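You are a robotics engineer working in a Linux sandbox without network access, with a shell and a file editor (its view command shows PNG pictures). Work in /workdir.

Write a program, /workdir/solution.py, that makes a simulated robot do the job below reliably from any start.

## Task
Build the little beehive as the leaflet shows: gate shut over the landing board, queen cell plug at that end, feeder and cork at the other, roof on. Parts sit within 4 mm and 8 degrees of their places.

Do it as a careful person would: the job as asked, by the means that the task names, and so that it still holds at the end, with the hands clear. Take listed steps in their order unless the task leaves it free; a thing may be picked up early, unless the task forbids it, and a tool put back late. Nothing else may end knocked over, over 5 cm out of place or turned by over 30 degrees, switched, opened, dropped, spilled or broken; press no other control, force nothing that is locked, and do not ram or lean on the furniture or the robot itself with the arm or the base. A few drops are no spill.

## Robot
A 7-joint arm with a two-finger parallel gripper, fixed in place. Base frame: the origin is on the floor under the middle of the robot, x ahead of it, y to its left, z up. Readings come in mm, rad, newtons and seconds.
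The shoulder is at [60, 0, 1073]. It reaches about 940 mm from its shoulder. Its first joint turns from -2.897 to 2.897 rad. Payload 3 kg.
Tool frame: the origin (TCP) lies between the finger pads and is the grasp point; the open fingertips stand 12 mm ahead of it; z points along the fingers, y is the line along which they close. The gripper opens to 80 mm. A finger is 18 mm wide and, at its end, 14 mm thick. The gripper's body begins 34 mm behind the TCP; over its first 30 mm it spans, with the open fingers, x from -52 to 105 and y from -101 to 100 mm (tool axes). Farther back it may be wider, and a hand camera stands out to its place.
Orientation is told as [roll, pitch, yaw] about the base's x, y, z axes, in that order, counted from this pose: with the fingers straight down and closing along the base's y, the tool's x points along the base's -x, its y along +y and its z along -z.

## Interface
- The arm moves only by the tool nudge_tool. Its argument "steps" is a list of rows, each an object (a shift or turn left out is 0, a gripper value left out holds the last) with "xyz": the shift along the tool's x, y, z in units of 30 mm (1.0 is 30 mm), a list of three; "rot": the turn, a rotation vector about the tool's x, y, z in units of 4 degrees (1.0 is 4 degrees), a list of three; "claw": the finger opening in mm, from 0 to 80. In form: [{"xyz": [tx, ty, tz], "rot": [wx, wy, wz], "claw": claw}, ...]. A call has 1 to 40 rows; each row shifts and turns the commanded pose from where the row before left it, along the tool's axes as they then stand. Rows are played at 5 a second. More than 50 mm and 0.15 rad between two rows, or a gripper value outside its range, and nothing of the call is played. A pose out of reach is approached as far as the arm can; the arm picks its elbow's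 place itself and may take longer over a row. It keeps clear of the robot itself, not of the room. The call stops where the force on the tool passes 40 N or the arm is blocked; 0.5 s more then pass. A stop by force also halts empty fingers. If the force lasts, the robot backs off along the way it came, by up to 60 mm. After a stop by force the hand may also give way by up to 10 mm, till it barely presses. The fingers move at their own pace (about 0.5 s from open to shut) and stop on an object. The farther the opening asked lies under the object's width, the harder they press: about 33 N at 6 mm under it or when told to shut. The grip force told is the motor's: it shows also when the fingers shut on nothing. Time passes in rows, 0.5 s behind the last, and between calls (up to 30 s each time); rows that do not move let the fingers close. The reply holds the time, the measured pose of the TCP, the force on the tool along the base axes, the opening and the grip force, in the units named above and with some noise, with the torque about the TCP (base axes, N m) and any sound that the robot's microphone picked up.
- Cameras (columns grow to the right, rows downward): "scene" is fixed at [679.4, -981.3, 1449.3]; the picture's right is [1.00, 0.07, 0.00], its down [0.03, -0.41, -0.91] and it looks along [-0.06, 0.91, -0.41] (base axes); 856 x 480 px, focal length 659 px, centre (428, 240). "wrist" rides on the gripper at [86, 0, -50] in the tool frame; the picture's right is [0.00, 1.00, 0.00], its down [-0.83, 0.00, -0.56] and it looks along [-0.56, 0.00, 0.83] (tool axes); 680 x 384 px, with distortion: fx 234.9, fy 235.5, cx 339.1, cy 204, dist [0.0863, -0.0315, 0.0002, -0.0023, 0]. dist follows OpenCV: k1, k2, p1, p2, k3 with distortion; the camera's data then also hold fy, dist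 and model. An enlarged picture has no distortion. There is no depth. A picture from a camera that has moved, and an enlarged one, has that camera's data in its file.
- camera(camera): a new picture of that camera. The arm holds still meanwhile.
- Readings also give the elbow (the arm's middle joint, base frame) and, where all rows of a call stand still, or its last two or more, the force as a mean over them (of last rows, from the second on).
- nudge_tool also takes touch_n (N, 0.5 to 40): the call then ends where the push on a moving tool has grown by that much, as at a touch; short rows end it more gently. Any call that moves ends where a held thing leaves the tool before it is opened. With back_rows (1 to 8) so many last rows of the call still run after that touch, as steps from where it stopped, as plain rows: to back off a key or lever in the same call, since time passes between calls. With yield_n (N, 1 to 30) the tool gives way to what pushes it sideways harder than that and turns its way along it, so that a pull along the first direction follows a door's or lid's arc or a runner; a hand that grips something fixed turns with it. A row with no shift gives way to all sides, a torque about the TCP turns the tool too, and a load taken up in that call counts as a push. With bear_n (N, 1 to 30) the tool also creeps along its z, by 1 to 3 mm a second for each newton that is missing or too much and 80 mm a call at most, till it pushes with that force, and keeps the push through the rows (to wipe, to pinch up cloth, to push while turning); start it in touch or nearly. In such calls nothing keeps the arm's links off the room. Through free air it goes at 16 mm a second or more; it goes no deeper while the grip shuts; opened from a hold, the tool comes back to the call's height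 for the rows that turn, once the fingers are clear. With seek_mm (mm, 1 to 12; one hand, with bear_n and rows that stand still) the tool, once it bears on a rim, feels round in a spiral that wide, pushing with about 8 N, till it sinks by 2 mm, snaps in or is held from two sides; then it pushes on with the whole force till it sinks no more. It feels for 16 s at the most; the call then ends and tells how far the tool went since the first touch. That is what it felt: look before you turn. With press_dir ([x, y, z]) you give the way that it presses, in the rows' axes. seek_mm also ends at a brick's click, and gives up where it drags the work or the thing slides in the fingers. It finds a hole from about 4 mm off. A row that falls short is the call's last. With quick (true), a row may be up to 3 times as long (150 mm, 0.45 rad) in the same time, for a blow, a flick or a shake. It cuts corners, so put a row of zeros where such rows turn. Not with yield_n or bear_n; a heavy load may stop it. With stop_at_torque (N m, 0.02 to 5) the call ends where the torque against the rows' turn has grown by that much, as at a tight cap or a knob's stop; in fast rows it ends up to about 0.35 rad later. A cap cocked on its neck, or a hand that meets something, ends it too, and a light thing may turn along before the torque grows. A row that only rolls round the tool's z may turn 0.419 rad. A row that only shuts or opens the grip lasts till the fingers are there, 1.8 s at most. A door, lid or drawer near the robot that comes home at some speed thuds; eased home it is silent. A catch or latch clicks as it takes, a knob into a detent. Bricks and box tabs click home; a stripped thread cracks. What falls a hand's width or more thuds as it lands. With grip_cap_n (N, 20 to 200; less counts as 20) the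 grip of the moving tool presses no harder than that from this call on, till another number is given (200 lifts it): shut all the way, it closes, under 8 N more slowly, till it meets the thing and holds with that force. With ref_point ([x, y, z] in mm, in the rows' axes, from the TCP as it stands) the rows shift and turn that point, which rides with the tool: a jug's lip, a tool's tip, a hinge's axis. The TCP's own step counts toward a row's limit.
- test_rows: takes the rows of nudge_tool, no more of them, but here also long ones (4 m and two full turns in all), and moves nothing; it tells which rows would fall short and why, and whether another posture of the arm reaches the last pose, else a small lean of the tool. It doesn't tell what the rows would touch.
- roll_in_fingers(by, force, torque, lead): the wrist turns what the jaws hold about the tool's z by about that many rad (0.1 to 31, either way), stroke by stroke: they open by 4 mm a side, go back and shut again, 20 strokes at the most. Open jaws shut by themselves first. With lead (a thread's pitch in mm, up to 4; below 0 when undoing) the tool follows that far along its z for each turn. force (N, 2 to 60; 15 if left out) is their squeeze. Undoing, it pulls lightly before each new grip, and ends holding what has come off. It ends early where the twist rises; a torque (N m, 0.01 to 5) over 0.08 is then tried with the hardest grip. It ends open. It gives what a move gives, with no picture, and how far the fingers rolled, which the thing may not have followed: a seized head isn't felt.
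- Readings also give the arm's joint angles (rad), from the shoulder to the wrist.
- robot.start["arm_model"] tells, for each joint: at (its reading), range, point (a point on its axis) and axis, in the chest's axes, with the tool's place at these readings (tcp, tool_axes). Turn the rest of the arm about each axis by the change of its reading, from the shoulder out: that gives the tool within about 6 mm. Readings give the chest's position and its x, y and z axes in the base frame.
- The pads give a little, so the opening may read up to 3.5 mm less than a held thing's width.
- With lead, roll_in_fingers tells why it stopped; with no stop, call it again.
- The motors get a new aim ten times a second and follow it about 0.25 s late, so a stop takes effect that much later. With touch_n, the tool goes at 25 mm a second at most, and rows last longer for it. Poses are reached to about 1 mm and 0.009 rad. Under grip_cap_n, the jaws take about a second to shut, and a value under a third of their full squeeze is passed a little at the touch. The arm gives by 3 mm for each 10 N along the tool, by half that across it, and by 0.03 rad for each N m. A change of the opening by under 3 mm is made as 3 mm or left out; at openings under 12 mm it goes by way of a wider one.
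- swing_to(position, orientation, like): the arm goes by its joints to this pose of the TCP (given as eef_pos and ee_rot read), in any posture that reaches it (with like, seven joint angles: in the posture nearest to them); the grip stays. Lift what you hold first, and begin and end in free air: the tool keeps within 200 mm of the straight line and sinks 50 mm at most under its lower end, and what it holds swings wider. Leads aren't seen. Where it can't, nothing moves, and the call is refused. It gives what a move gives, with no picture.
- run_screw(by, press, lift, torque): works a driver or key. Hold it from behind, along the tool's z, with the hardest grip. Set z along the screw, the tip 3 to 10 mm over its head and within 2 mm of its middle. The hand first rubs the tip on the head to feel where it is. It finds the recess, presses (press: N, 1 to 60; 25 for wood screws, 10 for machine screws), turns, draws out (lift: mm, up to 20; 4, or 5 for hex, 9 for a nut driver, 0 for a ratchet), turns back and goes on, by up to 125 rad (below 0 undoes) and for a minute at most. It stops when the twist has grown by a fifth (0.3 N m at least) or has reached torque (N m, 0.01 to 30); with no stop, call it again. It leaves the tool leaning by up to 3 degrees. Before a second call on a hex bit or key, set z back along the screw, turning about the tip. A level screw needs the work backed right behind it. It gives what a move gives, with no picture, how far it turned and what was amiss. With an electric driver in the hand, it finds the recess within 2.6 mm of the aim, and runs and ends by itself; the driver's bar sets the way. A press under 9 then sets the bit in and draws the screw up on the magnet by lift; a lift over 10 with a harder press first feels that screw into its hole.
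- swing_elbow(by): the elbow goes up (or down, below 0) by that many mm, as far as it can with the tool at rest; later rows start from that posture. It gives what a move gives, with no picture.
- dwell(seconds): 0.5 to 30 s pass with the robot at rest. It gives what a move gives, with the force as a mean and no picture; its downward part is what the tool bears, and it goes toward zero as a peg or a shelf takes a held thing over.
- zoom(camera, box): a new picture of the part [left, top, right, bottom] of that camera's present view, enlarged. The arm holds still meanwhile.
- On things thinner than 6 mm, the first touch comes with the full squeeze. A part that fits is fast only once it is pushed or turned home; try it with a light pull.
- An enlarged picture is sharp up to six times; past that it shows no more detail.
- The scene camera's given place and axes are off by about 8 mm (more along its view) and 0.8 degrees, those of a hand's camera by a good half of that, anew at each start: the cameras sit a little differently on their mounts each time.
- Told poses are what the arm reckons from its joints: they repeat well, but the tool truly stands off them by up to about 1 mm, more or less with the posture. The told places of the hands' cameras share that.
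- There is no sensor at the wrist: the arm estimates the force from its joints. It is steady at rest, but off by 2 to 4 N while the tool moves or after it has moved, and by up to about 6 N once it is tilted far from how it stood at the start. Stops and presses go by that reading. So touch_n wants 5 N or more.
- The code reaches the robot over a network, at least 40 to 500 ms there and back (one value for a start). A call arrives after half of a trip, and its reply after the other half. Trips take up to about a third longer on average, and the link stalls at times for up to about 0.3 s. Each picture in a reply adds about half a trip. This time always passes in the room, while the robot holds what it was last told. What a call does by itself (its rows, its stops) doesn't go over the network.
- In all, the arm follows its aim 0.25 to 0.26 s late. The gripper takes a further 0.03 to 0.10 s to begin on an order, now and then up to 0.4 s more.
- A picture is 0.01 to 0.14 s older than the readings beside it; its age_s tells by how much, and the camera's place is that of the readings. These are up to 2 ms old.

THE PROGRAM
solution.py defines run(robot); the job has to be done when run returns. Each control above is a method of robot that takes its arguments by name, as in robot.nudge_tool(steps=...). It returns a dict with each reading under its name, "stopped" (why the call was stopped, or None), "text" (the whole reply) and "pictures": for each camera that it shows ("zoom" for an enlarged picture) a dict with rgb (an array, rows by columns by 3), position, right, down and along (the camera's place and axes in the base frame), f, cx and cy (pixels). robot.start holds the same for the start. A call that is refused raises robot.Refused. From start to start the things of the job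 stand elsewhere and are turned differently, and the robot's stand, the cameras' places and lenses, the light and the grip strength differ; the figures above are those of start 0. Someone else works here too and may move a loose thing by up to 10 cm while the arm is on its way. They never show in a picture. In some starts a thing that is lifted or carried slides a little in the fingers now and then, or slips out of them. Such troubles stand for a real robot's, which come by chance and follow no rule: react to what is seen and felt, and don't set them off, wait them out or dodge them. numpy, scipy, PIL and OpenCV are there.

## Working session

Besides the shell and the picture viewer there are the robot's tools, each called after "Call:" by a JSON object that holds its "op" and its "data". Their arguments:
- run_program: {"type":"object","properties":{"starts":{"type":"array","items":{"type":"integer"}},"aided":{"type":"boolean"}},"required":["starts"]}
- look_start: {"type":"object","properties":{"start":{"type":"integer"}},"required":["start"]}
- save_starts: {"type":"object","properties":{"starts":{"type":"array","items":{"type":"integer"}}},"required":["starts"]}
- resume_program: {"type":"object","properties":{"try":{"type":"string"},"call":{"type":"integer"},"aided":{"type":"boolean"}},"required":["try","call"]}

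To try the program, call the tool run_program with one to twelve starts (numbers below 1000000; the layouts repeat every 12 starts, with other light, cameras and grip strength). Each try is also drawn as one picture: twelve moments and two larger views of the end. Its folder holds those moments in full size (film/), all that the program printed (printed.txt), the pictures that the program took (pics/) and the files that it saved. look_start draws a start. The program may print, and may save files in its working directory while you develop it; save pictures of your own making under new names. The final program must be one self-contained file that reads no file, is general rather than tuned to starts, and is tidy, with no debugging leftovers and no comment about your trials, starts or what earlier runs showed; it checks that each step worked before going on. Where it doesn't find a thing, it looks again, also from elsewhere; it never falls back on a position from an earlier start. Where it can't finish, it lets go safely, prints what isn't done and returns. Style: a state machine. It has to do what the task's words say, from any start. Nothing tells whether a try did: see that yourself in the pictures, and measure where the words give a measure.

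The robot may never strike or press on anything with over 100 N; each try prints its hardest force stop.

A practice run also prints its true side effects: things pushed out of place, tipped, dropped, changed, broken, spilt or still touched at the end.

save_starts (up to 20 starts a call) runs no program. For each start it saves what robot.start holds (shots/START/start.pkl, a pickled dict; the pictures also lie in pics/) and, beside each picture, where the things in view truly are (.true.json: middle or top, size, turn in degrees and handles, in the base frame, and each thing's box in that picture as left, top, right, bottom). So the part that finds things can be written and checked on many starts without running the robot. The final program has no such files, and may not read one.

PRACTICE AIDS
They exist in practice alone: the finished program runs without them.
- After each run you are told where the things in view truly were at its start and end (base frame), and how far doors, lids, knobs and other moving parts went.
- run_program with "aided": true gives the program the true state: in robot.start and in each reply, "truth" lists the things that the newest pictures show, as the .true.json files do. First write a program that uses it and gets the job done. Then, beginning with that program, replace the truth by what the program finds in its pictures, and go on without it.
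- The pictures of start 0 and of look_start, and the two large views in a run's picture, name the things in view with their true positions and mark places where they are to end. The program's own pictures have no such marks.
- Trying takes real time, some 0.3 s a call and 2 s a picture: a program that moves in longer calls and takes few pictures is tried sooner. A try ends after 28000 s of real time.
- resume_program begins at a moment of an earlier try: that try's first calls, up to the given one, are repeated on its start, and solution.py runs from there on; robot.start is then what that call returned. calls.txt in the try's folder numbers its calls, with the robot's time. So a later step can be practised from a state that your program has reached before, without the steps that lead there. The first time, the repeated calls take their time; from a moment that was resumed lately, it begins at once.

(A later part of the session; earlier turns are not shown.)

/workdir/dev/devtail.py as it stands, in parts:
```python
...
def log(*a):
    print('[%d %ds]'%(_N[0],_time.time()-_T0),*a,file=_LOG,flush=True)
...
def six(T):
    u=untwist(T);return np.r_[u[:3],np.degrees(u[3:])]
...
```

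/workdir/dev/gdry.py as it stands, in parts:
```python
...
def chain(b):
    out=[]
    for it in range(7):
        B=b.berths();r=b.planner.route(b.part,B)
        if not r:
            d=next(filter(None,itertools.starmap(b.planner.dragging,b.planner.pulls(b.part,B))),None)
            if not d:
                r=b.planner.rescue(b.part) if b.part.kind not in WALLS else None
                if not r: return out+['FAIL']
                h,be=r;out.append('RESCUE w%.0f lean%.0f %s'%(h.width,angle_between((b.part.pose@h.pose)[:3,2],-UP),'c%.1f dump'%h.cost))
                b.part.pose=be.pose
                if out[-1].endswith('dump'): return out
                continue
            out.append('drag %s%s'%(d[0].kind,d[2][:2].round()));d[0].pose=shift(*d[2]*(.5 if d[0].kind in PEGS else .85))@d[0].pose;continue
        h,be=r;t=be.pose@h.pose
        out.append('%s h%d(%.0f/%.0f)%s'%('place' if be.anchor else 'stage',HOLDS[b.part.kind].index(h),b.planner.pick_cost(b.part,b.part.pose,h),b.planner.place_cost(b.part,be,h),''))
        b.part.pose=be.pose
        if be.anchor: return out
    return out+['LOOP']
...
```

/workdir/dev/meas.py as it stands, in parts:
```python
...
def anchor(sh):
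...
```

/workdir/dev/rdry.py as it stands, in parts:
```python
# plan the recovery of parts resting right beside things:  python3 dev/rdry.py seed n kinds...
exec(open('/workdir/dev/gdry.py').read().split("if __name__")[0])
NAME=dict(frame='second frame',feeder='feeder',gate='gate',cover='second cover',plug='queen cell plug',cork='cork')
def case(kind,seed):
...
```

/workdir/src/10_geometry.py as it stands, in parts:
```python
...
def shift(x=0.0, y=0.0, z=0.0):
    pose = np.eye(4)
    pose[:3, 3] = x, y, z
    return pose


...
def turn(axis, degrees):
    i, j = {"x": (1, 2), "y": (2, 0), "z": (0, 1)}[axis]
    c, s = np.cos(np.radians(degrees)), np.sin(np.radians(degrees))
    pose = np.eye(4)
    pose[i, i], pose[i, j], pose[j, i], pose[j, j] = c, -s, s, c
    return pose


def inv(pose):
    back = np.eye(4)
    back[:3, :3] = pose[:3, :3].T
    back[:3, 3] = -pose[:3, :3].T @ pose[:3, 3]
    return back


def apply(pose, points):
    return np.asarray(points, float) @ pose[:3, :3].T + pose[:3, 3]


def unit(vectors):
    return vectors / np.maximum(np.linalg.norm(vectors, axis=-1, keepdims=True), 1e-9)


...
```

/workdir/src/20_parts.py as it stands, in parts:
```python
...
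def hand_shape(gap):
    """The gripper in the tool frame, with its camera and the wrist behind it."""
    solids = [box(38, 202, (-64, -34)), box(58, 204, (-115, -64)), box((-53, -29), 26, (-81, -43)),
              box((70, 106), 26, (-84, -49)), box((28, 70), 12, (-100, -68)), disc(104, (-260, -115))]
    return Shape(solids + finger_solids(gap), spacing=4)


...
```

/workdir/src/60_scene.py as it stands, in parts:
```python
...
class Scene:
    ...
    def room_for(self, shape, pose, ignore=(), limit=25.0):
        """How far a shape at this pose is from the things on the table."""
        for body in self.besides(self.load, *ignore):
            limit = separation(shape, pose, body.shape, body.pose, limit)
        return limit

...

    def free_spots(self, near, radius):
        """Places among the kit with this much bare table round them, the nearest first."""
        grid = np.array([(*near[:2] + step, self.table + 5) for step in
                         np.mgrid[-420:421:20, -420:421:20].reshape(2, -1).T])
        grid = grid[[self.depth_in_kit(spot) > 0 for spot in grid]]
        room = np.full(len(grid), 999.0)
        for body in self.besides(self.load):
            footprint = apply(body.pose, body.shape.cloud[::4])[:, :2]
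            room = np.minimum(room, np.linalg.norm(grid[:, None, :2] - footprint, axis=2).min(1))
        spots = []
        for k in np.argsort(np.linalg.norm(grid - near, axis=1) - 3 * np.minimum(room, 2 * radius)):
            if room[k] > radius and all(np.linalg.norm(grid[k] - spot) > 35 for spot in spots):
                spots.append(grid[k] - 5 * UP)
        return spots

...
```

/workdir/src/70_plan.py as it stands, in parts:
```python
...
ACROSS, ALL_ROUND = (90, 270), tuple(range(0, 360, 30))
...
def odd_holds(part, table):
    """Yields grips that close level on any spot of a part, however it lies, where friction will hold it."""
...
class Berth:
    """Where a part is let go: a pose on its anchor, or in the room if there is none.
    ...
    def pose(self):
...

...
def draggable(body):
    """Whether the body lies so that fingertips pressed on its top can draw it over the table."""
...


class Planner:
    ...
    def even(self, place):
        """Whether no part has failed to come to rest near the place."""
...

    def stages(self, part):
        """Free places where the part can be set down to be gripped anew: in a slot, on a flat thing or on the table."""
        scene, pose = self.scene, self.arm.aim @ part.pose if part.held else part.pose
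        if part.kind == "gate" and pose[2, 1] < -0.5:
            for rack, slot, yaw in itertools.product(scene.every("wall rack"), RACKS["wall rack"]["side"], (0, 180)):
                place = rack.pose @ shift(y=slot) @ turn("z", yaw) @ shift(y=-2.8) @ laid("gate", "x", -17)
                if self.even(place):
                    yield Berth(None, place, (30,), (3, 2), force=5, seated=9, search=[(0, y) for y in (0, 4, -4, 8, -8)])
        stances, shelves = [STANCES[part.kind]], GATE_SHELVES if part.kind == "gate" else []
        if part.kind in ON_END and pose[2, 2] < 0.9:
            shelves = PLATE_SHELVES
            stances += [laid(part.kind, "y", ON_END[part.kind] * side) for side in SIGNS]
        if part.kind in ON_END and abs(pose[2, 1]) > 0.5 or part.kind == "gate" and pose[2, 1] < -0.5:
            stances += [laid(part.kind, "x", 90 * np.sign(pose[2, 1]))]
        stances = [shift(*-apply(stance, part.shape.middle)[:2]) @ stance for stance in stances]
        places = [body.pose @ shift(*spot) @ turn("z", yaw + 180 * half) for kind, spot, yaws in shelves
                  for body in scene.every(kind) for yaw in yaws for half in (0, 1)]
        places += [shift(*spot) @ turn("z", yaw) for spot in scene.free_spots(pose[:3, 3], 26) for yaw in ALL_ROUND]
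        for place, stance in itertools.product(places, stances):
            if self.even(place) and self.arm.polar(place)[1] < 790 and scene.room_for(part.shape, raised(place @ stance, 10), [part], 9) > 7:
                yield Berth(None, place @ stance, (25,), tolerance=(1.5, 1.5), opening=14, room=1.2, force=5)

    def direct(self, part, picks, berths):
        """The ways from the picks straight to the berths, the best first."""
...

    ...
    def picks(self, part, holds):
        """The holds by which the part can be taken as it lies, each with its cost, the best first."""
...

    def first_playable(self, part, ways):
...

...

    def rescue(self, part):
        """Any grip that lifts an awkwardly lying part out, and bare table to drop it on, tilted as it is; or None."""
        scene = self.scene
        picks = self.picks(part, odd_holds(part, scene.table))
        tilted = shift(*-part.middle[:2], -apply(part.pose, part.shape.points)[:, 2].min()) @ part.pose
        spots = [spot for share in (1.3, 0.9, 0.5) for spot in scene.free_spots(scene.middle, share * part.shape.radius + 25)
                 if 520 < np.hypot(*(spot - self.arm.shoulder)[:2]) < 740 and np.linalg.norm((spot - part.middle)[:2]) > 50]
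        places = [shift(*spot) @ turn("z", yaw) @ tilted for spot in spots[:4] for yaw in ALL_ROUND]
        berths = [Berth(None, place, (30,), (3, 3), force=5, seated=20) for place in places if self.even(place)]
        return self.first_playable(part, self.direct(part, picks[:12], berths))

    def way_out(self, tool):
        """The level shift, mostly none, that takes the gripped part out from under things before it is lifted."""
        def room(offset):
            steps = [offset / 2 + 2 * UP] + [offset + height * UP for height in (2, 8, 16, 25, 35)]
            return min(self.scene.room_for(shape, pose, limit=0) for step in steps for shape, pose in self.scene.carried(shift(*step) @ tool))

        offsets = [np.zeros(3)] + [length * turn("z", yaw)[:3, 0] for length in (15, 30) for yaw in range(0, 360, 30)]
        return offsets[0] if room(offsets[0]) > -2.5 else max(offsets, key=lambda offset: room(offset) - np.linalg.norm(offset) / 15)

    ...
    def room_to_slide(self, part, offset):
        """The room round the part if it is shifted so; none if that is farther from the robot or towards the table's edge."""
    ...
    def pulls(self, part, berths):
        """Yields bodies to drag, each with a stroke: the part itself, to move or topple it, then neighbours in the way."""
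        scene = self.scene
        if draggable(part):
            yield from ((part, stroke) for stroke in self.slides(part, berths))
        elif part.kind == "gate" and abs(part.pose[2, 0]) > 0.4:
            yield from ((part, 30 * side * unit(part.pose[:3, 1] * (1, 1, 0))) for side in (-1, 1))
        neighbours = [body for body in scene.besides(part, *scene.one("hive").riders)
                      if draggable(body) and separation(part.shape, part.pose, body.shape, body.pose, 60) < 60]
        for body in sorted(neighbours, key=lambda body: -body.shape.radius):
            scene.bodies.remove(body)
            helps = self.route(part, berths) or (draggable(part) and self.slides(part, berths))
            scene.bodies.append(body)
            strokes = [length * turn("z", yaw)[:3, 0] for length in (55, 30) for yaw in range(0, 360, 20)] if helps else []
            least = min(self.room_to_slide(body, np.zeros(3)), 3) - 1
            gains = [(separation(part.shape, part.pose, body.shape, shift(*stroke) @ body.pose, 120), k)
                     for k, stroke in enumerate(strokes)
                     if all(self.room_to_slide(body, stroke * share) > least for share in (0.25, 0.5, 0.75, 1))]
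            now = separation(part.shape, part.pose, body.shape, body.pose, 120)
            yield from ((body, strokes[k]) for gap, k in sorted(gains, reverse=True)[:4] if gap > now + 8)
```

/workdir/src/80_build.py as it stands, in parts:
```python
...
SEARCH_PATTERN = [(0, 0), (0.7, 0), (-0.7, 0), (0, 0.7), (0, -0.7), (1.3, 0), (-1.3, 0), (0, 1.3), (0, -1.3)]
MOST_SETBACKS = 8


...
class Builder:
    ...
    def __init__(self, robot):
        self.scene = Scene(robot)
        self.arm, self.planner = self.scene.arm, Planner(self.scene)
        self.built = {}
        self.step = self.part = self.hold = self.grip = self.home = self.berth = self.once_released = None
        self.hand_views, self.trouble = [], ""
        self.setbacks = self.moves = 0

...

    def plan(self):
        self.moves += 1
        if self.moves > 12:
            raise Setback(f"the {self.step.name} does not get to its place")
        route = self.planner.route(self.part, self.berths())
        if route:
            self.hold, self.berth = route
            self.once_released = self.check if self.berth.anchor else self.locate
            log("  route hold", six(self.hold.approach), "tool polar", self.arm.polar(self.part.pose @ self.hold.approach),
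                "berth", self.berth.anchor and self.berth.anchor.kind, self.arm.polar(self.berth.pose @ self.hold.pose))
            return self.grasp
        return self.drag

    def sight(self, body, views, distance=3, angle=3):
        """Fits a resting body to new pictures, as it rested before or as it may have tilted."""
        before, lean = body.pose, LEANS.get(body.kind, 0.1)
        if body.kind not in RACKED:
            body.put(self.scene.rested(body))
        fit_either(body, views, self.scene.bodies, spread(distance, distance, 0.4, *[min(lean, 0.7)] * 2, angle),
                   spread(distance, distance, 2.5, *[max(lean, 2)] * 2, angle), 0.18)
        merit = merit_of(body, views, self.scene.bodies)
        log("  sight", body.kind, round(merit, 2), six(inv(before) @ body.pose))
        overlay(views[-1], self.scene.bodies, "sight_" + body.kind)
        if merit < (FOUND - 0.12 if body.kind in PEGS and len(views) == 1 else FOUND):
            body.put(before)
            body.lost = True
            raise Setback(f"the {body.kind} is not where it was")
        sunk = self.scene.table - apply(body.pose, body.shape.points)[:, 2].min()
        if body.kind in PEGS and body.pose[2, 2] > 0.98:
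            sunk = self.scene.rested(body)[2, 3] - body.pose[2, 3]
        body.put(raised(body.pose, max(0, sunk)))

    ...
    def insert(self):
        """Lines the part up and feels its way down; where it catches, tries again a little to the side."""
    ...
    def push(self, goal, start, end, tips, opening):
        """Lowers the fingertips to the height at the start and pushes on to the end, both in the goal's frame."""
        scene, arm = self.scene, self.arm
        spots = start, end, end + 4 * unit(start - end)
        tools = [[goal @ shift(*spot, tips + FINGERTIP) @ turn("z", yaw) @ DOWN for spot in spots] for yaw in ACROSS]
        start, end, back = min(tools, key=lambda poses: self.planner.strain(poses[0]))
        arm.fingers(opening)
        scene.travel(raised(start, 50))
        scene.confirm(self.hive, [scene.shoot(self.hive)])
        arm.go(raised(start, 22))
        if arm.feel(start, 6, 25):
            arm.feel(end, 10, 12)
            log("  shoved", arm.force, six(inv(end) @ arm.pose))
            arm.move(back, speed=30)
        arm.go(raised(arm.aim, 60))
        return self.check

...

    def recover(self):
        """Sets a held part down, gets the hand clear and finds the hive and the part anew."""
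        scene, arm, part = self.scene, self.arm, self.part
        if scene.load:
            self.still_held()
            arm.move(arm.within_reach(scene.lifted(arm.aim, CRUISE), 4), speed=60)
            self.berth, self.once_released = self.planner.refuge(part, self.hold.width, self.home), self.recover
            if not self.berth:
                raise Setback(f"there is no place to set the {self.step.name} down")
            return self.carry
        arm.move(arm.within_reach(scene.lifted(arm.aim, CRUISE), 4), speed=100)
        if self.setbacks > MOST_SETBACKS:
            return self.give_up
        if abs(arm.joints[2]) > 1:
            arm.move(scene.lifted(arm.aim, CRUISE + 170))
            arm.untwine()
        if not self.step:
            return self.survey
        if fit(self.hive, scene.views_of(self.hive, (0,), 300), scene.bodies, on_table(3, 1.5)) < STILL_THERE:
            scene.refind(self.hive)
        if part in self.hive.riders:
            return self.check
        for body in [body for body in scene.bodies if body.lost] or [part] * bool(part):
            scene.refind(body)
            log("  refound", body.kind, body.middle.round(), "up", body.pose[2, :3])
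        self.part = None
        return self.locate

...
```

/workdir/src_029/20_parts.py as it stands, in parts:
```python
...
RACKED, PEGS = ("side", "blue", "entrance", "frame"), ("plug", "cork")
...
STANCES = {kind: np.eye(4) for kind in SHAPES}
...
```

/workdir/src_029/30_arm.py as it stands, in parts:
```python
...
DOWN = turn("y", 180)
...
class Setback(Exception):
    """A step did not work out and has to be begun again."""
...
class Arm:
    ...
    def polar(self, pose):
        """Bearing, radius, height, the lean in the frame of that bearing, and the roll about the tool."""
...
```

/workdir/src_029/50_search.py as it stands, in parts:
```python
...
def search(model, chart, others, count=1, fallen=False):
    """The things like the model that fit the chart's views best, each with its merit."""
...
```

```bash
cd /workdir; python3 - <<'E'
import sys,re; sys.path.insert(0,'/workdir/dev'); from ed import sub
s=open('src/70_plan.py').read()
a=s.index('    def rescue(');z=s.index('    def way_out(')
s=s[:a]+'''    def rescue(self, part):
        """Any grip that lifts an awkwardly lying part out, and bare table to drop it on in a handier way; or None."""
        scene, usual, choices = self.scene, STANCES[part.kind], []
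        for (hold, cost), lean in itertools.product(self.picks(part, odd_holds(part, scene.table)), (0, -25, 25, -45, 45)):
            tilted = turn("y", lean) @ DOWN @ inv(hold.pose)
            amiss = np.linalg.norm((tilted - usual)[2, 2 if part.kind in PEGS else 0:3])
            tilted = shift(*-apply(tilted, part.shape.middle)[:2], -apply(tilted, part.shape.points)[:, 2].min()) @ tilted
            choices.append((cost + 12 * amiss + abs(lean) / 30, hold, tilted))
        spots = [spot for share in (1.3, 0.9, 0.5) for spot in scene.free_spots(scene.middle, share * part.shape.radius + 25)
                 if 520 < np.hypot(*(spot - self.arm.shoulder)[:2]) < 740 and np.linalg.norm((spot - part.middle)[:2]) > 50]
        for cost, hold, tilted in sorted(choices, key=lambda choice: choice[0])[:40]:
            places = [shift(*spot) @ turn("z", yaw) @ tilted for spot in spots[:4] for yaw in ALL_ROUND]
            berths = [Berth(None, place, (30,), (3, 3), force=5, seated=20) for place in places if self.even(place)]
            way = self.first_playable(part, self.direct(part, [(hold, cost)], berths)[:2])
            if way:
                return way
        return None

'''+s[z:]
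s=s.replace('''            yield from ((part, 30 * side * unit(part.pose[:3, 1] * (1, 1, 0))) for side in (-1, 1))
''','''            strokes = [30 * side * unit(part.pose[:3, 1] * (1, 1, 0)) for side in (-1, 1)]
            yield from ((part, stroke) for stroke in strokes if min(self.room_to_slide(part, stroke * k) for k in (0.4, 0.8)) > 0)
''')
s+='''
    def pull(self, part, berths):
        """The first of those drags that the hand can make, or None."""
        return next(filter(None, itertools.starmap(self.dragging, self.pulls(part, berths))), None)
'''
open('src/70_plan.py','w').write(s)
s=open('src/80_build.py').read()
a=s.index('    def rescue(');z=s.index('    def recover(')
s=s[:a]+s[z:]
a=s.index('    def plan(');z=s.index('    def sight(')
s=s[:a]+'''    def plan(self):
        """Chooses the part's next move: a usual grip if there is one, else a drag or a rescue."""
        planner, part = self.planner, self.part
        self.count_move()
        route = planner.route(part, self.berths())
        if route:
            self.once_released = self.check if route[1].anchor else self.locate
        else:
            self.pull = planner.pull(part, self.berths())
            if part.kind in PEGS or not (self.pull or part.kind in WALLS):
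                route, self.once_released = planner.rescue(part), self.recover
                log("  RESCUE", route and route[0].width)
        if route:
            self.hold, self.berth = route
            log("  route hold", six(self.hold.approach), "tool polar", self.arm.polar(self.part.pose @ self.hold.approach),
                "berth", self.berth.anchor and self.berth.anchor.kind, self.arm.polar(self.berth.pose @ self.hold.pose))
            return self.grasp
        if not self.pull:
            raise Setback(f"there is no grip on the {self.step.name}")
        return self.drag

    def count_move(self):
        self.moves += 1
        if self.moves > MOST_MOVES:
            raise Setback(f"the {self.step.name} does not get to its place")

'''+s[z:]
open('src/80_build.py','w').write(s)
sub('80_','''        self.moves += 1
        if self.moves > 12:
            raise Setback(f"the {self.step.name} does not get to its place")
        if self.step.on''','''        self.count_move()
        if self.step.on''')
sub('80_','MOST_SETBACKS = 8\n','MOST_SETBACKS, MOST_MOVES = 8, 18\n')
sub('80_','''        scene, arm = self.scene, self.arm
        choices = itertools.starmap(self.planner.dragging, self.planner.pulls(self.part, self.berths()))
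        part, tool, stroke = next(filter(None, choices), (None, None, None))
        if part is None:
            return self.rescue
''','''        scene, arm, (part, tool, stroke) = self.scene, self.arm, self.pull
''')
sub('80_','self.home = self.berth = self.once_released = None','self.home = self.berth = self.pull = self.once_released = None')
sub('/workdir/dev/gdry.py','''            if not d:
                r=b.planner.rescue(b.part) if b.part.kind not in WALLS else None
                if not r: return out+['FAIL']
''','''            r=b.planner.rescue(b.part) if b.part.kind in PEGS or not (d or b.part.kind in WALLS) else None
            if not (r or d): return out+['FAIL']
            if r:
''')
sub('/workdir/dev/gdry.py',"'c%.1f dump'%h.cost","'c%.1f %s dump'%(h.cost,be.pose[2,:3].round(1))")
sub('/workdir/dev/gdry.py',"out.append('drag %s%s'","\n            if not draggable(d[0]): return out+['topple']\n            out.append('drag %s%s'")
E
export OMP_NUM_THREADS=1; (timeout 560 python3 dev/rdry.py 9 12 gate > /tmp/r1.txt 2>&1 &); timeout 560 python3 dev/rdry.py 0 11 plug cork > /tmp/r2.txt 2>&1; sleep 5; cat /tmp/r1.txt /tmp/r2.txt | cut -c1-150
```

```text
gate s9 L5 way5 r555 hive 7 FAIL 6s
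gate s10 L9 way5 r496 hive 3 topple 2s
gate s11 L1 way0 r574 hive 1 drag cover[  8. -43.] RESCUE w44 lean0 c2.3 [0.  1.  0.2] dump 131s
gate s12 L7 way1 r471 hive 3 stage h28(3/57) place h21(2/51) 2s
gate s13 L10 way5 r523 hive 1 topple 1s
gate s14 L1 way4 r399 stand 19 topple 1s
gate s15 L11 way4 r632 hive 6 RESCUE w11 lean30 c5.6 [ 0.7  0.6 -0.5] dump 4s
gate s16 L6 way0 r472 stand 7 drag gate[ 56. -43.] drag gate[ 17. -20.] place h21(2/52) 11s
gate s17 L8 way5 r607 hive 5 topple 1s
gate s18 L10 way2 r486 hive 2 drag gate[-27.  18.] drag gate[-10.   6.] stage h60(11/66) stage h66(11/52) place h2(2/47) 38s
gate s19 L7 way2 r499 hive 3 FAIL 52s
gate s20 L10 way1 r489 hive 6 stage h28(3/57) place h20(3/51) 2s
plug s0 L10 way1 r557 stand 11 RESCUE w17 lean0 c1.1 [-0.4  0.9  0. ] dump 16s
plug s1 L5 way1 r494 stand 1 RESCUE w16 lean15 c1.3 [-0.9  0.5 -0. ] dump 23s
plug s2 L10 way0 r645 hive 19 RESCUE w42 lean30 c0.2 [-0.5  0.9  0. ] dump 43s
plug s3 L9 way0 r522 stand 1 RESCUE w21 lean30 c0.3 [ 0.   1.  -0.1] dump 28s
plug s4 L8 way2 r573 side 25 RESCUE w7 lean30 c0.2 [ 0.8  0.6 -0.3] dump 43s
plug s5 L8 way2 r649 hive 6 FAIL 44s
plug s6 L5 way1 r563 stand 25 place h16(3/6) 0s
plug s7 L11 way1 r546 hive 3 RESCUE w15 lean30 c1.6 [-0.1  1.   0.3] dump 34s
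plug s8 L8 way0 r616 hive 0 RESCUE w20 lean30 c0.8 [0.  1.  0.1] dump 48s
plug s9 L5 way2 r452 stand 7 FAIL 33s
plug s10 L9 way2 r494 stand 2 FAIL 27s
cork s0 L10 way2 r708 block 13 place h16(5/7) 0s
cork s1 L5 way2 r541 stand 7 RESCUE w23 lean15 c0.5 [-0.4  0.9  0. ] dump 22s
cork s2 L10 way1 r644 hive 6 RESCUE w21 lean30 c0.8 [-0.7 -0.7  0.3] dump 40s
cork s3 L9 way0 r586 block 7 RESCUE w26 lean0 c0.3 [0. 1. 0.] dump 12s
cork s4 L8 way3 r738 roof 25 RESCUE w11 lean30 c0.5 [ 0.4 -0.9 -0.3] dump 41s
cork s5 L8 way3 r629 block 4 FAIL 23s
cork s6 L5 way2 r450 stand 25 place h14(2/6) 1s
cork s7 L11 way2 r552 stand 4 RESCUE w17 lean30 c0.5 [-0.8  0.5  0.3] dump 31s
cork s8 L8 way1 r623 hive 13 RESCUE w21 lean30 c0.5 [ 0.  -1.   0.3] dump 41s
```

```bash
cd /workdir; python3 - <<'E'
import sys,re; sys.path.insert(0,'/workdir/dev'); from ed import sub
sub('70_','''            tilted = turn("y", lean) @ DOWN @ inv(hold.pose)
            amiss = np.linalg.norm((tilted - usual)[2, 2 if part.kind in PEGS else 0:3])
            tilted = shift(*-apply(tilted, part.shape.middle)[:2], -apply(tilted, part.shape.points)[:, 2].min()) @ tilted
            choices.append((cost + 12 * amiss + abs(lean) / 30, hold, tilted))
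''','''            tilted = turn("y", lean) @ DOWN @ inv(hold.pose)
            amiss = np.linalg.norm((tilted - usual)[2, 2 if part.kind in PEGS else 0:3])
            foot = apply(tilted, part.shape.points)[:, 2].min()
            fall = max(0, foot + 2 - apply(turn("y", lean) @ DOWN, hand_shape(80).points)[:, 2].min())
            if fall < 15:
                tilted = shift(*-apply(tilted, part.shape.middle)[:2], fall - foot) @ tilted
                choices.append((cost + 12 * amiss + abs(lean) / 30 + fall / 5, hold, tilted))
''')
sub('70_','(30,), (3, 3), force=5, seated=20)','(30,), (3, 3), drop=True, force=5, seated=20)')
E
cat > /tmp/a.py <<'E'
exec(open('/workdir/dev/rdry.py').read().split("if __name__=='__main__':\n  for kind")[0])
for kind,seed in [x.split(':') for x in sys.argv[1:]]:
    b,txt=case(kind,int(seed));t0=time.time();P=b.planner
    H=list(odd_holds(b.part,b.scene.table));pk=P.picks(b.part,H);t1=time.time();r=P.rescue(b.part)
    print(txt,len(H),len(pk),'%.0fs'%(t1-t0),r and (round(r[0].width),r[1].pose[2,:3].round(1)),flush=True)
E
export OMP_NUM_THREADS=1; (python3 /tmp/a.py plug:9 plug:10 cork:5 plug:5 > /tmp/r1.txt 2>&1 &);  python3 /tmp/a.py gate:9 gate:19 gate:6 feeder:1 feeder:3 frame:1 frame:3; sleep 60; cat /tmp/r1.txt
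```

```text
gate s9 L5 way5 r555 hive 7 1290 0 6s None
gate s19 L7 way2 r499 hive 3 3951 8 18s None
gate s6 L5 way0 r540 hive 0 3319 0 12s None
feeder s1 L5 way1 r806 frame rack 2 198 0 1s None
feeder s3 L9 way0 r843 easel 1 271 4 1s (24, array([0.4, 0.3, 0.9]))
frame s1 L5 way1 r482 frame rack 7 315 54 1s None
frame s3 L9 way0 r376 hive 2 316 5 2s (8, array([-0.3,  1. ,  0. ]))
plug s9 L5 way2 r452 stand 7 9920 1188 35s (8, array([ 0., -1., -0.]))
plug s10 L9 way2 r494 stand 2 9922 1730 28s (8, array([-0.4, -0.9, -0. ]))
```

```bash
cd /workdir; python3 - <<'E'
import sys,re; sys.path.insert(0,'/workdir/dev'); from ed import sub
sub('70_','''        spots = [spot for share in (1.3, 0.9, 0.5) for spot in scene.free_spots(scene.middle, share * part.shape.radius + 25)
                 if 520 < np.hypot(*(spot - self.arm.shoulder)[:2]) < 740 and np.linalg.norm((spot - part.middle)[:2]) > 50]
''','''        spots = [spot for spot in scene.free_spots(scene.middle, 30, 100)
                 if 500 < np.hypot(*(spot - self.arm.shoulder)[:2]) < 750 and np.linalg.norm((spot - part.middle)[:2]) > 50]
''')
sub('70_','''            places = [shift(*spot) @ turn("z", yaw) @ tilted for spot in spots[:4] for yaw in ALL_ROUND]
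            berths = [Berth(None, place, (30,), (3, 3), drop=True, force=5, seated=20) for place in places if self.even(place)]
''','''            places = [shift(*spot) @ turn("z", yaw) @ tilted for spot in spots[:8] for yaw in ALL_ROUND]
            rooms = [scene.room_for(part.shape, place, [part], 40) for place in places]
            berths = [Berth(None, place, (30,), (3, 3), drop=True, force=5, seated=20, price=-room / 4)
                      for place, room in zip(places, rooms) if room > 8 and self.even(place)]
''')
sub('60_','''    def free_spots(self, near, radius):
        """Places among the kit with this much bare table round them, the nearest first."""''','''    def free_spots(self, near, radius, ample):
        """Places among the kit with this much bare table round them, first those that are near and have ample room."""''')
sub('60_','3 * np.minimum(room, 2 * radius)','3 * np.minimum(room, ample)')
sub('70_','scene.free_spots(pose[:3, 3], 26)','scene.free_spots(pose[:3, 3], 26, 52)')
sub('70_','scene.free_spots(scene.middle, 30, 100)','scene.free_spots(scene.middle, 30, 120)')
E
cat /tmp/r1.txt | tail -2; export OMP_NUM_THREADS=1; (python3 /tmp/a.py plug:9 cork:5  > /tmp/r1.txt 2>&1 &);  python3 /tmp/a.py gate:19 feeder:3 frame:1 frame:3 gate:15; sleep 20; cat /tmp/r1.txt
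```

```text
plug s9 L5 way2 r452 stand 7 9920 1188 35s (8, array([ 0., -1., -0.]))
plug s10 L9 way2 r494 stand 2 9922 1730 28s (8, array([-0.4, -0.9, -0. ]))
gate s19 L7 way2 r499 hive 3 3951 8 24s (16, array([ 0., -0.,  1.]))
feeder s3 L9 way0 r843 easel 1 271 4 2s (24, array([0.4, 0.3, 0.9]))
frame s1 L5 way1 r482 frame rack 7 315 54 2s (10, array([ 0.7, -0.7,  0.2]))
frame s3 L9 way0 r376 hive 2 316 5 2s (8, array([-0.3,  1. ,  0. ]))
gate s15 L11 way4 r632 hive 6 1146 2 6s (11, array([ 0.7,  0.6, -0.5]))
cork s5 L8 way3 r629 block 4 9464 1897 19s (11, array([-0.4,  0.9, -0.3]))
```

```bash
cd /workdir; cat > dryall <<'E'
#!/bin/sh
cd /workdir; export OMP_NUM_THREADS=1
(for n in 00 02 04 06 08 10; do python3 dev/dry.py dev/L2/ck10$n.pkl > /tmp/dry$n.txt 2>&1; done) &
for n in 01 03 05 07 09 11; do python3 dev/dry.py dev/L2/ck10$n.pkl > /tmp/dry$n.txt 2>&1; done; wait
for n in 00 01 02 03 04 05 06 07 08 09 10 11; do printf "$n:$(grep -c . /tmp/dry$n.txt) $(grep -E 'NO DRAG|MISSING|Error' /tmp/dry$n.txt) $(tail -1 /tmp/dry$n.txt | cut -c1-4) | "; done
E
chmod +x dryall; ./dryall; python3 dev/dry.py runs/029_start101/ck71.pkl | head -3
```

```text
00:11  roof | 01:11  roof | 02:12  roof | 03:11  roof | 04:12  roof | 05:12  roof | 06:10  roof | 07:12  roof | 08:12  roof | 09:14  roof | 10:14  roof | 11:14  roof | second side wall 0.2s hive hold 10 cost 5.9 1.3 [559.3   0.   -0.   76.2] [565.8   0.   -0.   -4.4]
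gate 2.7s None hold 38 cost 4.4 55.4 [566.1   0.   -0.  183.1] [710.5   0.   -0.   35.9]
gate 0.2s hive hold 20 cost 3.0 50.5 [672.8   0.3  -0.4  38.2] [480.9  -0.    0.8   2.7]
```

```bash
cd /workdir; ./mk "dict(setbacks=5,drops=['gate','queen cell plug','cork'],rows=(0,7))"; cat dev/inject.py >> solution.py; python3 -m py_compile solution.py && echo ok
```

```text
2494 solution.py
ok
```

Call:
{"op": "run_program", "data": {"starts": [18,19,20,21,22,23], "aided": true}}

```text
start 18: the program ran to its end; ended at 2348 s after 1015 calls; force stops 0; side effects: hive gate on the floor; picture: runs/030_start18/film.png
truly, at the start (base frame, mm): hive floor middle [538.0, 376.0, 816.0], turned -39.0 degrees; notched side wall middle [385.0, 513.0, 790.0], turned -45.0 degrees; notched side wall middle [435.0, 562.0, 790.0], turned -45.0 degrees; blue end wall middle [484.0, 612.0, 804.0], turned -45.0 degrees; entrance wall middle [322.0, 449.0, 804.0], turned -45.0 degrees; wax frame middle [212.0, 587.0, 782.0], turned -45.0 degrees; wax frame middle [258.0, 633.0, 782.0], turned -45.0 degrees; wax frame middle [304.0, 679.0, 782.0], turned -45.0 degrees; red feeder middle [400.0, 771.0, 782.0], turned -179.0 degrees; entrance gate middle [449.0, 237.0, 745.0], turned 88.0 degrees; cover board middle [674.0, 297.0, 748.0], turned 48.0 degrees; cover board middle [762.0, 104.0, 748.0], turned -45.0 degrees; queen cell plug middle [609.0, 148.0, 750.0], turned -95.0 degrees; cork stopper middle [697.0, 74.0, 773.0], turned -45.0 degrees; hive roof middle [851.0, 246.0, 766.0], turned 45.0 degrees
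truly, at the end (base frame, mm): hive floor middle [537.0, 375.0, 816.0], turned -40.0 degrees; notched side wall middle [596.0, 344.0, 814.0], turned -130.0 degrees; notched side wall middle [496.0, 429.0, 814.0], turned -130.0 degrees; blue end wall middle [595.0, 443.0, 828.0], turned -40.0 degrees; entrance wall middle [495.0, 326.0, 828.0], turned -40.0 degrees; entrance gate middle [-18.0, 648.0, 5.0], turned 6.0 degrees; cover board middle [565.0, 409.0, 864.0], turned 140.0 degrees; cover board middle [528.0, 364.0, 864.0], turned -40.0 degrees; queen cell plug middle [528.0, 363.0, 865.0], turned -119.0 degrees; cork stopper middle [564.0, 409.0, 875.0], turned -96.0 degrees; hive roof middle [851.0, 246.0, 766.0], turned 45.0 degrees; leaflet middle [885.0, 557.0, 873.0], turned -50.0 degrees
The hive is built.

start 19: the program ran to its end; ended at 1498 s after 800 calls; force stops 0; side effects: none; picture: runs/030_start19/film.png
truly, at the start (base frame, mm): hive floor middle [576.0, 298.0, 816.0], turned -61.0 degrees; notched side wall middle [421.0, 407.0, 790.0], turned -45.0 degrees; notched side wall middle [470.0, 456.0, 790.0], turned -45.0 degrees; blue end wall middle [520.0, 506.0, 804.0], turned -45.0 degrees; entrance wall middle [357.0, 343.0, 804.0], turned -45.0 degrees; wax frame middle [247.0, 481.0, 782.0], turned -45.0 degrees; wax frame middle [293.0, 527.0, 782.0], turned -45.0 degrees; wax frame middle [339.0, 573.0, 782.0], turned -45.0 degrees; red feeder middle [420.0, 707.0, 782.0], turned -109.0 degrees; entrance gate middle [433.0, 188.0, 745.0], turned -115.0 degrees; cover board middle [708.0, 199.0, 748.0], turned 47.0 degrees; cover board middle [754.0, 49.0, 748.0], turned -58.0 degrees; queen cell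 plug middle [560.0, 97.0, 750.0], turned -119.0 degrees; cork stopper middle [732.0, -32.0, 773.0], turned -45.0 degrees; hive roof middle [907.0, 164.0, 766.0], turned 156.0 degrees
truly, at the end (base frame, mm): hive floor middle [584.0, 301.0, 816.0], turned -62.0 degrees; notched side wall middle [627.0, 250.0, 814.0], turned 28.0 degrees; entrance wall middle [527.0, 272.0, 828.0], turned -62.0 degrees; entrance gate middle [516.0, 266.0, 809.0], turned -62.0 degrees; cover board middle [623.0, 321.0, 864.0], turned 117.0 degrees; cover board middle [571.0, 294.0, 864.0], turned -63.0 degrees; hive roof middle [597.0, 307.0, 897.0], turned 118.0 degrees; leaflet middle [763.0, 546.0, 873.0], turned -31.0 degrees
The hive is built.

start 20: the program ran to its end; ended at 1882 s after 826 calls; force stops 0; side effects: none; picture: runs/030_start20/film.png
truly, at the start (base frame, mm): hive floor middle [663.0, 384.0, 816.0], turned -134.0 degrees; notched side wall middle [421.0, 407.0, 790.0], turned -45.0 degrees; notched side wall middle [470.0, 456.0, 790.0], turned -45.0 degrees; blue end wall middle [520.0, 506.0, 804.0], turned -45.0 degrees; entrance wall middle [357.0, 343.0, 804.0], turned -45.0 degrees; wax frame middle [247.0, 481.0, 782.0], turned -45.0 degrees; wax frame middle [293.0, 527.0, 782.0], turned -45.0 degrees; wax frame middle [339.0, 573.0, 782.0], turned -45.0 degrees; red feeder middle [419.0, 663.0, 782.0], turned 125.0 degrees; entrance gate middle [513.0, 227.0, 745.0], turned -40.0 degrees; cover board middle [706.0, 157.0, 748.0], turned 47.0 degrees; cover board middle [774.0, 11.0, 748.0], turned -49.0 degrees; queen cell plug middle [591.0, 157.0, 750.0], turned -166.0 degrees; cork stopper middle [732.0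, -32.0, 773.0], turned -45.0 degrees; hive roof middle [928.0, 114.0, 766.0], turned -55.0 degrees
truly, at the end (base frame, mm): hive floor middle [660.0, 385.0, 816.0], turned -134.0 degrees; notched side wall middle [624.0, 328.0, 814.0], turned -44.0 degrees; blue end wall middle [724.0, 323.0, 828.0], turned -134.0 degrees; entrance gate middle [606.0, 438.0, 809.0], turned -134.0 degrees; cover board middle [649.0, 396.0, 864.0], turned 46.0 degrees; cover board middle [692.0, 355.0, 864.0], turned -134.0 degrees; hive roof middle [671.0, 375.0, 897.0], turned -134.0 degrees; leaflet middle [856.0, 538.0, 873.0], turned -45.0 degrees
The hive is built.

start 21: the program ran to its end; ended at 1806 s after 836 calls; force stops 0; side effects: none; picture: runs/030_start21/film.png
truly, at the start (base frame, mm): hive floor middle [586.0, -35.0, 816.0], turned -89.0 degrees; notched side wall middle [585.0, 140.0, 790.0], turned -90.0 degrees; notched side wall middle [655.0, 140.0, 790.0], turned -90.0 degrees; blue end wall middle [725.0, 140.0, 804.0], turned -90.0 degrees; entrance wall middle [495.0, 140.0, 804.0], turned -90.0 degrees; wax frame middle [515.0, 315.0, 782.0], turned -90.0 degrees; wax frame middle [580.0, 315.0, 782.0], turned -90.0 degrees; wax frame middle [645.0, 315.0, 782.0], turned -90.0 degrees; red feeder middle [878.0, 372.0, 782.0], turned -34.0 degrees; entrance gate middle [561.0, -196.0, 745.0], turned 130.0 degrees; cover board middle [665.0, -212.0, 748.0], turned 24.0 degrees; cover board middle [575.0, -397.0, 748.0], turned -95.0 degrees; queen cell plug middle [523.0, -280.0, 750.0], turned 121.0 degrees; cork stopper middle [495.0, -390.0, 773.0], turned -90.0 degrees; hive roof middle [758.0, -495.0,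 766.0], turned 45.0 degrees
truly, at the end (base frame, mm): hive floor middle [583.0, -37.0, 816.0], turned -90.0 degrees; notched side wall middle [598.0, -103.0, 814.0], turned -180.0 degrees; entrance wall middle [520.0, -37.0, 828.0], turned -90.0 degrees; entrance gate middle [508.0, -37.0, 809.0], turned -90.0 degrees; cover board middle [567.0, -38.0, 864.0], turned 90.0 degrees; cover board middle [627.0, -37.0, 864.0], turned -90.0 degrees; hive roof middle [597.0, -38.0, 897.0], turned 90.0 degrees; leaflet middle [952.0, 63.0, 873.0], turned -80.0 degrees
The hive is built.

start 22: the program ran to its end; ended at 2006 s after 895 calls; force stops 0; side effects: none; picture: runs/030_start22/film.png
truly, at the start (base frame, mm): hive floor middle [618.0, 310.0, 816.0], turned -44.0 degrees; notched side wall middle [456.0, 442.0, 790.0], turned -45.0 degrees; notched side wall middle [506.0, 491.0, 790.0], turned -45.0 degrees; blue end wall middle [555.0, 541.0, 804.0], turned -45.0 degrees; entrance wall middle [392.0, 378.0, 804.0], turned -45.0 degrees; wax frame middle [283.0, 516.0, 782.0], turned -45.0 degrees; wax frame middle [329.0, 562.0, 782.0], turned -45.0 degrees; wax frame middle [375.0, 608.0, 782.0], turned -45.0 degrees; red feeder middle [543.0, 712.0, 782.0], turned -143.0 degrees; entrance gate middle [511.0, 184.0, 745.0], turned -64.0 degrees; cover board middle [765.0, 247.0, 748.0], turned 48.0 degrees; cover board middle [799.0, 79.0, 748.0], turned -45.0 degrees; queen cell plug middle [645.0, 98.0, 750.0], turned 123.0 degrees; cork stopper middle [767.0, 4.0, 773.0], turned -45.0 degrees; hive roof middle [922.0, 180.0, 766.0], turned 47.0 degrees
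truly, at the end (base frame, mm): hive floor middle [617.0, 306.0, 816.0], turned -45.0 degrees; notched side wall middle [674.0, 269.0, 814.0], turned -135.0 degrees; entrance wall middle [573.0, 261.0, 828.0], turned -45.0 degrees; entrance gate middle [564.0, 252.0, 809.0], turned -45.0 degrees; cover board middle [649.0, 337.0, 864.0], turned 135.0 degrees; cover board middle [607.0, 294.0, 864.0], turned -45.0 degrees; hive roof middle [628.0, 317.0, 897.0], turned 135.0 degrees; leaflet middle [884.0, 548.0, 873.0], turned -48.0 degrees
The hive is built.

start 23: the program ran to its end; ended at 1187 s after 695 calls; force stops 0; side effects: none; picture: runs/030_start23/film.png
truly, at the start (base frame, mm): hive floor middle [491.0, 423.0, 816.0], turned 128.0 degrees; notched side wall middle [350.0, 548.0, 790.0], turned -45.0 degrees; notched side wall middle [400.0, 598.0, 790.0], turned -45.0 degrees; blue end wall middle [449.0, 647.0, 804.0], turned -45.0 degrees; entrance wall middle [286.0, 484.0, 804.0], turned -45.0 degrees; wax frame middle [177.0, 622.0, 782.0], turned -45.0 degrees; wax frame middle [223.0, 668.0, 782.0], turned -45.0 degrees; wax frame middle [269.0, 714.0, 782.0], turned -45.0 degrees; red feeder middle [398.0, 769.0, 782.0], turned 137.0 degrees; entrance gate middle [576.0, 292.0, 745.0], turned 117.0 degrees; cover board middle [696.0, 382.0, 748.0], turned 48.0 degrees; cover board middle [723.0, 175.0, 748.0], turned -45.0 degrees; queen cell plug middle [578.0, 191.0, 750.0], turned -31.0 degrees; cork stopper middle [661.0, 110.0, 773.0], turned -45.0 degrees; hive roof middle [913.0, 274.0, 766.0], turned 87.0 degrees
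truly, at the end (base frame, mm): hive floor middle [492.0, 424.0, 816.0], turned 129.0 degrees; notched side wall middle [523.0, 364.0, 814.0], turned -141.0 degrees; blue end wall middle [424.0, 368.0, 828.0], turned -51.0 degrees; entrance gate middle [551.0, 472.0, 809.0], turned 129.0 degrees; cover board middle [459.0, 396.0, 864.0], turned 129.0 degrees; cover board middle [505.0, 434.0, 864.0], turned -51.0 degrees; hive roof middle [481.0, 414.0, 897.0], turned 129.0 degrees; leaflet middle [714.0, 706.0, 873.0], turned -49.0 degrees
The hive is built.
```

```bash
cd /workdir; W=400 ./inj 030; grep -h -E "RESCUE|way out" runs/030*/log.txt | cut -c1-80
```

```text
== 030_start18 [1014 2715s] S
  [156] gate 6 of 18 low 176 !258:gate is not in sight !343:gate is not in sight !415:gate is not in sight >found[801 560 816] up [-0.72 -0.69 0.02] !515:there is no grip on gate **GIVEUP
  [754] queen cell plug 5 of 31 low 176 >found[612 151 750] up [0 1 -0.01] >stage >place OK
  [886] cork 5 of 20 low 175 >found[724 184 751] up [0 0.01 -1 ] >stage >found[640 269 750] up [-0 1 0.05] >stage >place OK
== 030_start19 [799 1747s] ST
  [165] gate 0 of 18 low 64 >found[465 230 749] up [0.01 -1 0.01] >stage >stage >place OK
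  [330] NOMINAL !330:arm did not arrive (stopped in row !330:second frame slipped out of finger >found[298 522 782] up [0 0 1] >place OK
  [543] queen cell plug 0 of 12 low 63 >found[595 79 748] up [0 0.97 0.24] >stage >found[657 164 750] up [0 1 -0] >stage >place OK
  [682] cork 5 of 17 low 177 >found[826 25 750] up [-0 1 0.04] >stage >place OK
== 030_start20 [825 2601s] ST
  [168] gate 4 of 15 low 80 >found[470 260 744] up [0.01 0.97 0.23] >stage >place OK
  [474] queen cell plug 0 of 20 low 42 >found[591 152 748] up [0 0.97 0.23] >stage >place OK
  [569] cork 4 of 17 low 176 >found[848 -18 750] up [-0 0.03 -1 ] >stage !607:fingers missed cork >found[853 -11 750] up [0 0.02 -1 ] >stage >found[521 213 750] up [0 1 0.04] >stage >place OK
== 030_start21 [835 1954s] ST
  [53] NOMINAL !53:arm did not arrive (stopped in row !53:first side wall slipped out of fin >found[585 139 790] up [0 -0 1] >place OK
  [229] gate 0 of 35 low 64 >found[434 -268 742] up [-0.15 0.92 0.35] >place !340:fingers missed gate >found[430 -266 746] up [0.1 0.96 0.27] >place OK
  [650] queen cell plug 5 of 22 low 178 >found[522 -281 748] up [-0 0.97 0.23] >place OK
  [726] cork 6 of 12 low 126 >found[593 -216 751] up [-0 0.01 1 ] >place OK
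== 030_start22 [894 2203s] ST
  [168] gate 4 of 16 low 177 >found[506 216 752] up [0.85 0.53 0 ] >drag !287:gate is not where it was >found[504 207 744] up [-0.02 0.97 0.23] >stage >place OK
  [674] queen cell plug 6 of 31 low 177 >found[696 155 750] up [-0 1 -0] >stage >place OK
  [770] cork 4 of 17 low 177 >found[768 -46 750] up [-0 1 0.04] >stage >place OK
== 030_start23 [694 1376s] ST
  [179] gate 2 of 16 low 61 >found[616 249 744] up [0.01 0.97 0.22] >place OK
  [481] queen cell plug 0 of 20 low 43 >found[575 196 750] up [0 1 0] >stage >place OK
  [582] cork 5 of 20 low 175 >found[647 141 781] up [0 0.02 1 ] >place OK
[515 1786s]   RESCUE None
[917 2529s]   RESCUE 10.624988839958974
[535 1111s]   RESCUE 43.34494621566455
[571 1245s]   RESCUE 43.805843134221504
[598 1829s]   RESCUE 19.898237170893253
[633 2118s]   RESCUE 20.133369377869826
```

```bash
cd /workdir; python3 - <<'E'
import glob,re,collections,numpy as np
D=collections.defaultdict(list)
for f in sorted(glob.glob('runs/02[49]_start*/log.txt')+glob.glob('runs/030_start*/log.txt')):
    step=''
    for l in open(f):
        l=re.sub(r' +',' ',l).replace('[ ','[').strip();t=l.split()
        if 'STATE' in l: step=' '.join(t[4:])
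        elif t[2:3]==['sight']: D['sight '+t[3]].append(float(t[4]))
        elif t[2:3]==['confirm']: D['confirm'].append(float(t[4]))
        elif t[2:3]==['found']:
            m=re.search(r'found (\D+) ([\d.]+)',l);D['found '+m.group(1)].append(float(m.group(2)))
        elif t[2:3]==['measure']:
            g=re.findall(r'\[([^\]]*)\]',l);D['merit '+step].append(max(map(float,g[1].split())))
            o=np.array(list(map(float,g[2].split())));last=(np.linalg.norm([o[0],o[1],max(o[2],0)]),float(t[-1]))
        elif t[2:3]==['CHECKPOINT'] and step and step!='None' and 'last' in dir() and int(t[4])>0: D['off '+step].append(-last[0]);D['ang '+step].append(-last[1])
for p in('found','sight','confirm','merit','off','ang'):
    print(p.upper(),' | '.join('%s n%d %s m%.2f'%(k[len(p)+1:],len(v),'/'.join('%.2f'%abs(x) for x in sorted(v)[:3]),abs(np.median(v))) for k,v in D.items() if k.startswith(p)))
E
```

```text
FOUND roof n31 1.11/1.11/1.12 m1.22 | side n62 0.90/0.93/0.95 m1.06 | blue n31 1.00/1.00/1.01 m1.08 | entrance n31 0.91/0.95/0.96 m1.07 | frame n93 0.73/0.73/0.73 m0.91 | feeder n31 0.85/0.85/0.86 m0.95 | wall rack n31 0.78/0.84/0.88 m0.95 | frame rack n31 0.84/0.85/0.85 m0.97 | cover n62 0.81/0.82/0.83 m0.99 | block n31 0.79/0.80/0.80 m0.93 | stand n33 0.29/0.48/0.71 m0.90 | gate n31 0.75/0.77/0.88 m1.07 | plug n31 0.75/0.75/0.77 m0.90 | cork n31 0.90/0.91/0.91 m1.10
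SIGHT side n65 1.07/1.10/1.12 m1.29 | entrance n29 0.94/0.99/1.03 m1.14 | blue n29 1.10/1.13/1.17 m1.26 | gate n169 0.24/0.40/0.48 m1.10 | frame n83 0.69/0.77/0.80 m1.05 | feeder n36 0.73/0.74/0.75 m0.84 | cover n90 0.81/0.82/0.85 m0.99 | plug n168 0.01/0.25/0.49 m0.95 | cork n81 0.69/0.72/0.77 m0.97 | roof n110 0.46/0.98/1.00 m1.21
CONFIRM  n924 0.13/0.45/0.46 m0.73
MERIT first side wall n30 0.96/0.98/1.00 m1.08 | second side wall n29 0.90/0.95/0.98 m1.11 | entrance wall n29 0.87/0.88/0.90 m1.04 | blue wall n29 0.97/0.98/1.01 m1.17 | gate n26 0.71/0.72/0.73 m0.78 | first frame n53 0.77/0.79/0.82 m0.95 | second frame n26 0.81/0.82/0.83 m0.95 | third frame n26 0.72/0.72/0.77 m0.88 | feeder n53 0.90/0.90/0.92 m1.02 | first cover n52 0.75/0.77/0.80 m0.92 | second cover n26 0.85/0.87/0.87 m0.95 | queen cell plug n26 0.70/0.90/0.93 m1.00 | cork n25 0.71/0.75/0.75 m0.90 | roof n24 1.03/1.03/1.06 m1.12
OFF first side wall n30 0.83/0.73/0.66 m0.44 | second side wall n29 1.13/0.79/0.70 m0.43 | entrance wall n29 0.53/0.51/0.51 m0.30 | blue wall n29 1.25/1.25/1.03 m0.78 | gate n27 1.51/1.32/1.20 m0.50 | first frame n26 2.99/2.42/2.37 m1.26 | second frame n26 1.47/1.27/1.22 m0.79 | third frame n26 1.64/1.34/1.27 m0.62 | feeder n26 2.09/1.96/1.65 m0.91 | first cover n26 2.09/1.31/1.15 m0.68 | second cover n26 2.36/1.44/1.39 m0.79 | queen cell plug n25 3.32/2.63/1.28 m0.51 | cork n25 0.98/0.97/0.89 m0.46 | roof n24 0.88/0.73/0.46 m0.29
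ANG first side wall n30 0.30/0.30/0.30 m0.20 | second side wall n29 0.50/0.50/0.40 m0.20 | entrance wall n29 0.50/0.50/0.40 m0.30 | blue wall n29 0.70/0.70/0.60 m0.40 | gate n27 1.40/1.30/1.30 m0.80 | first frame n26 1.50/0.50/0.50 m0.20 | second frame n26 2.00/0.50/0.40 m0.30 | third frame n26 1.30/0.60/0.50 m0.30 | feeder n26 0.90/0.80/0.70 m0.45 | first cover n26 0.70/0.50/0.50 m0.20 | second cover n26 0.60/0.60/0.60 m0.30 | queen cell plug n25 0.50/0.40/0.40 m0.30 | cork n25 0.40/0.40/0.30 m0.10 | roof n24 0.50/0.40/0.40 m0.20
```

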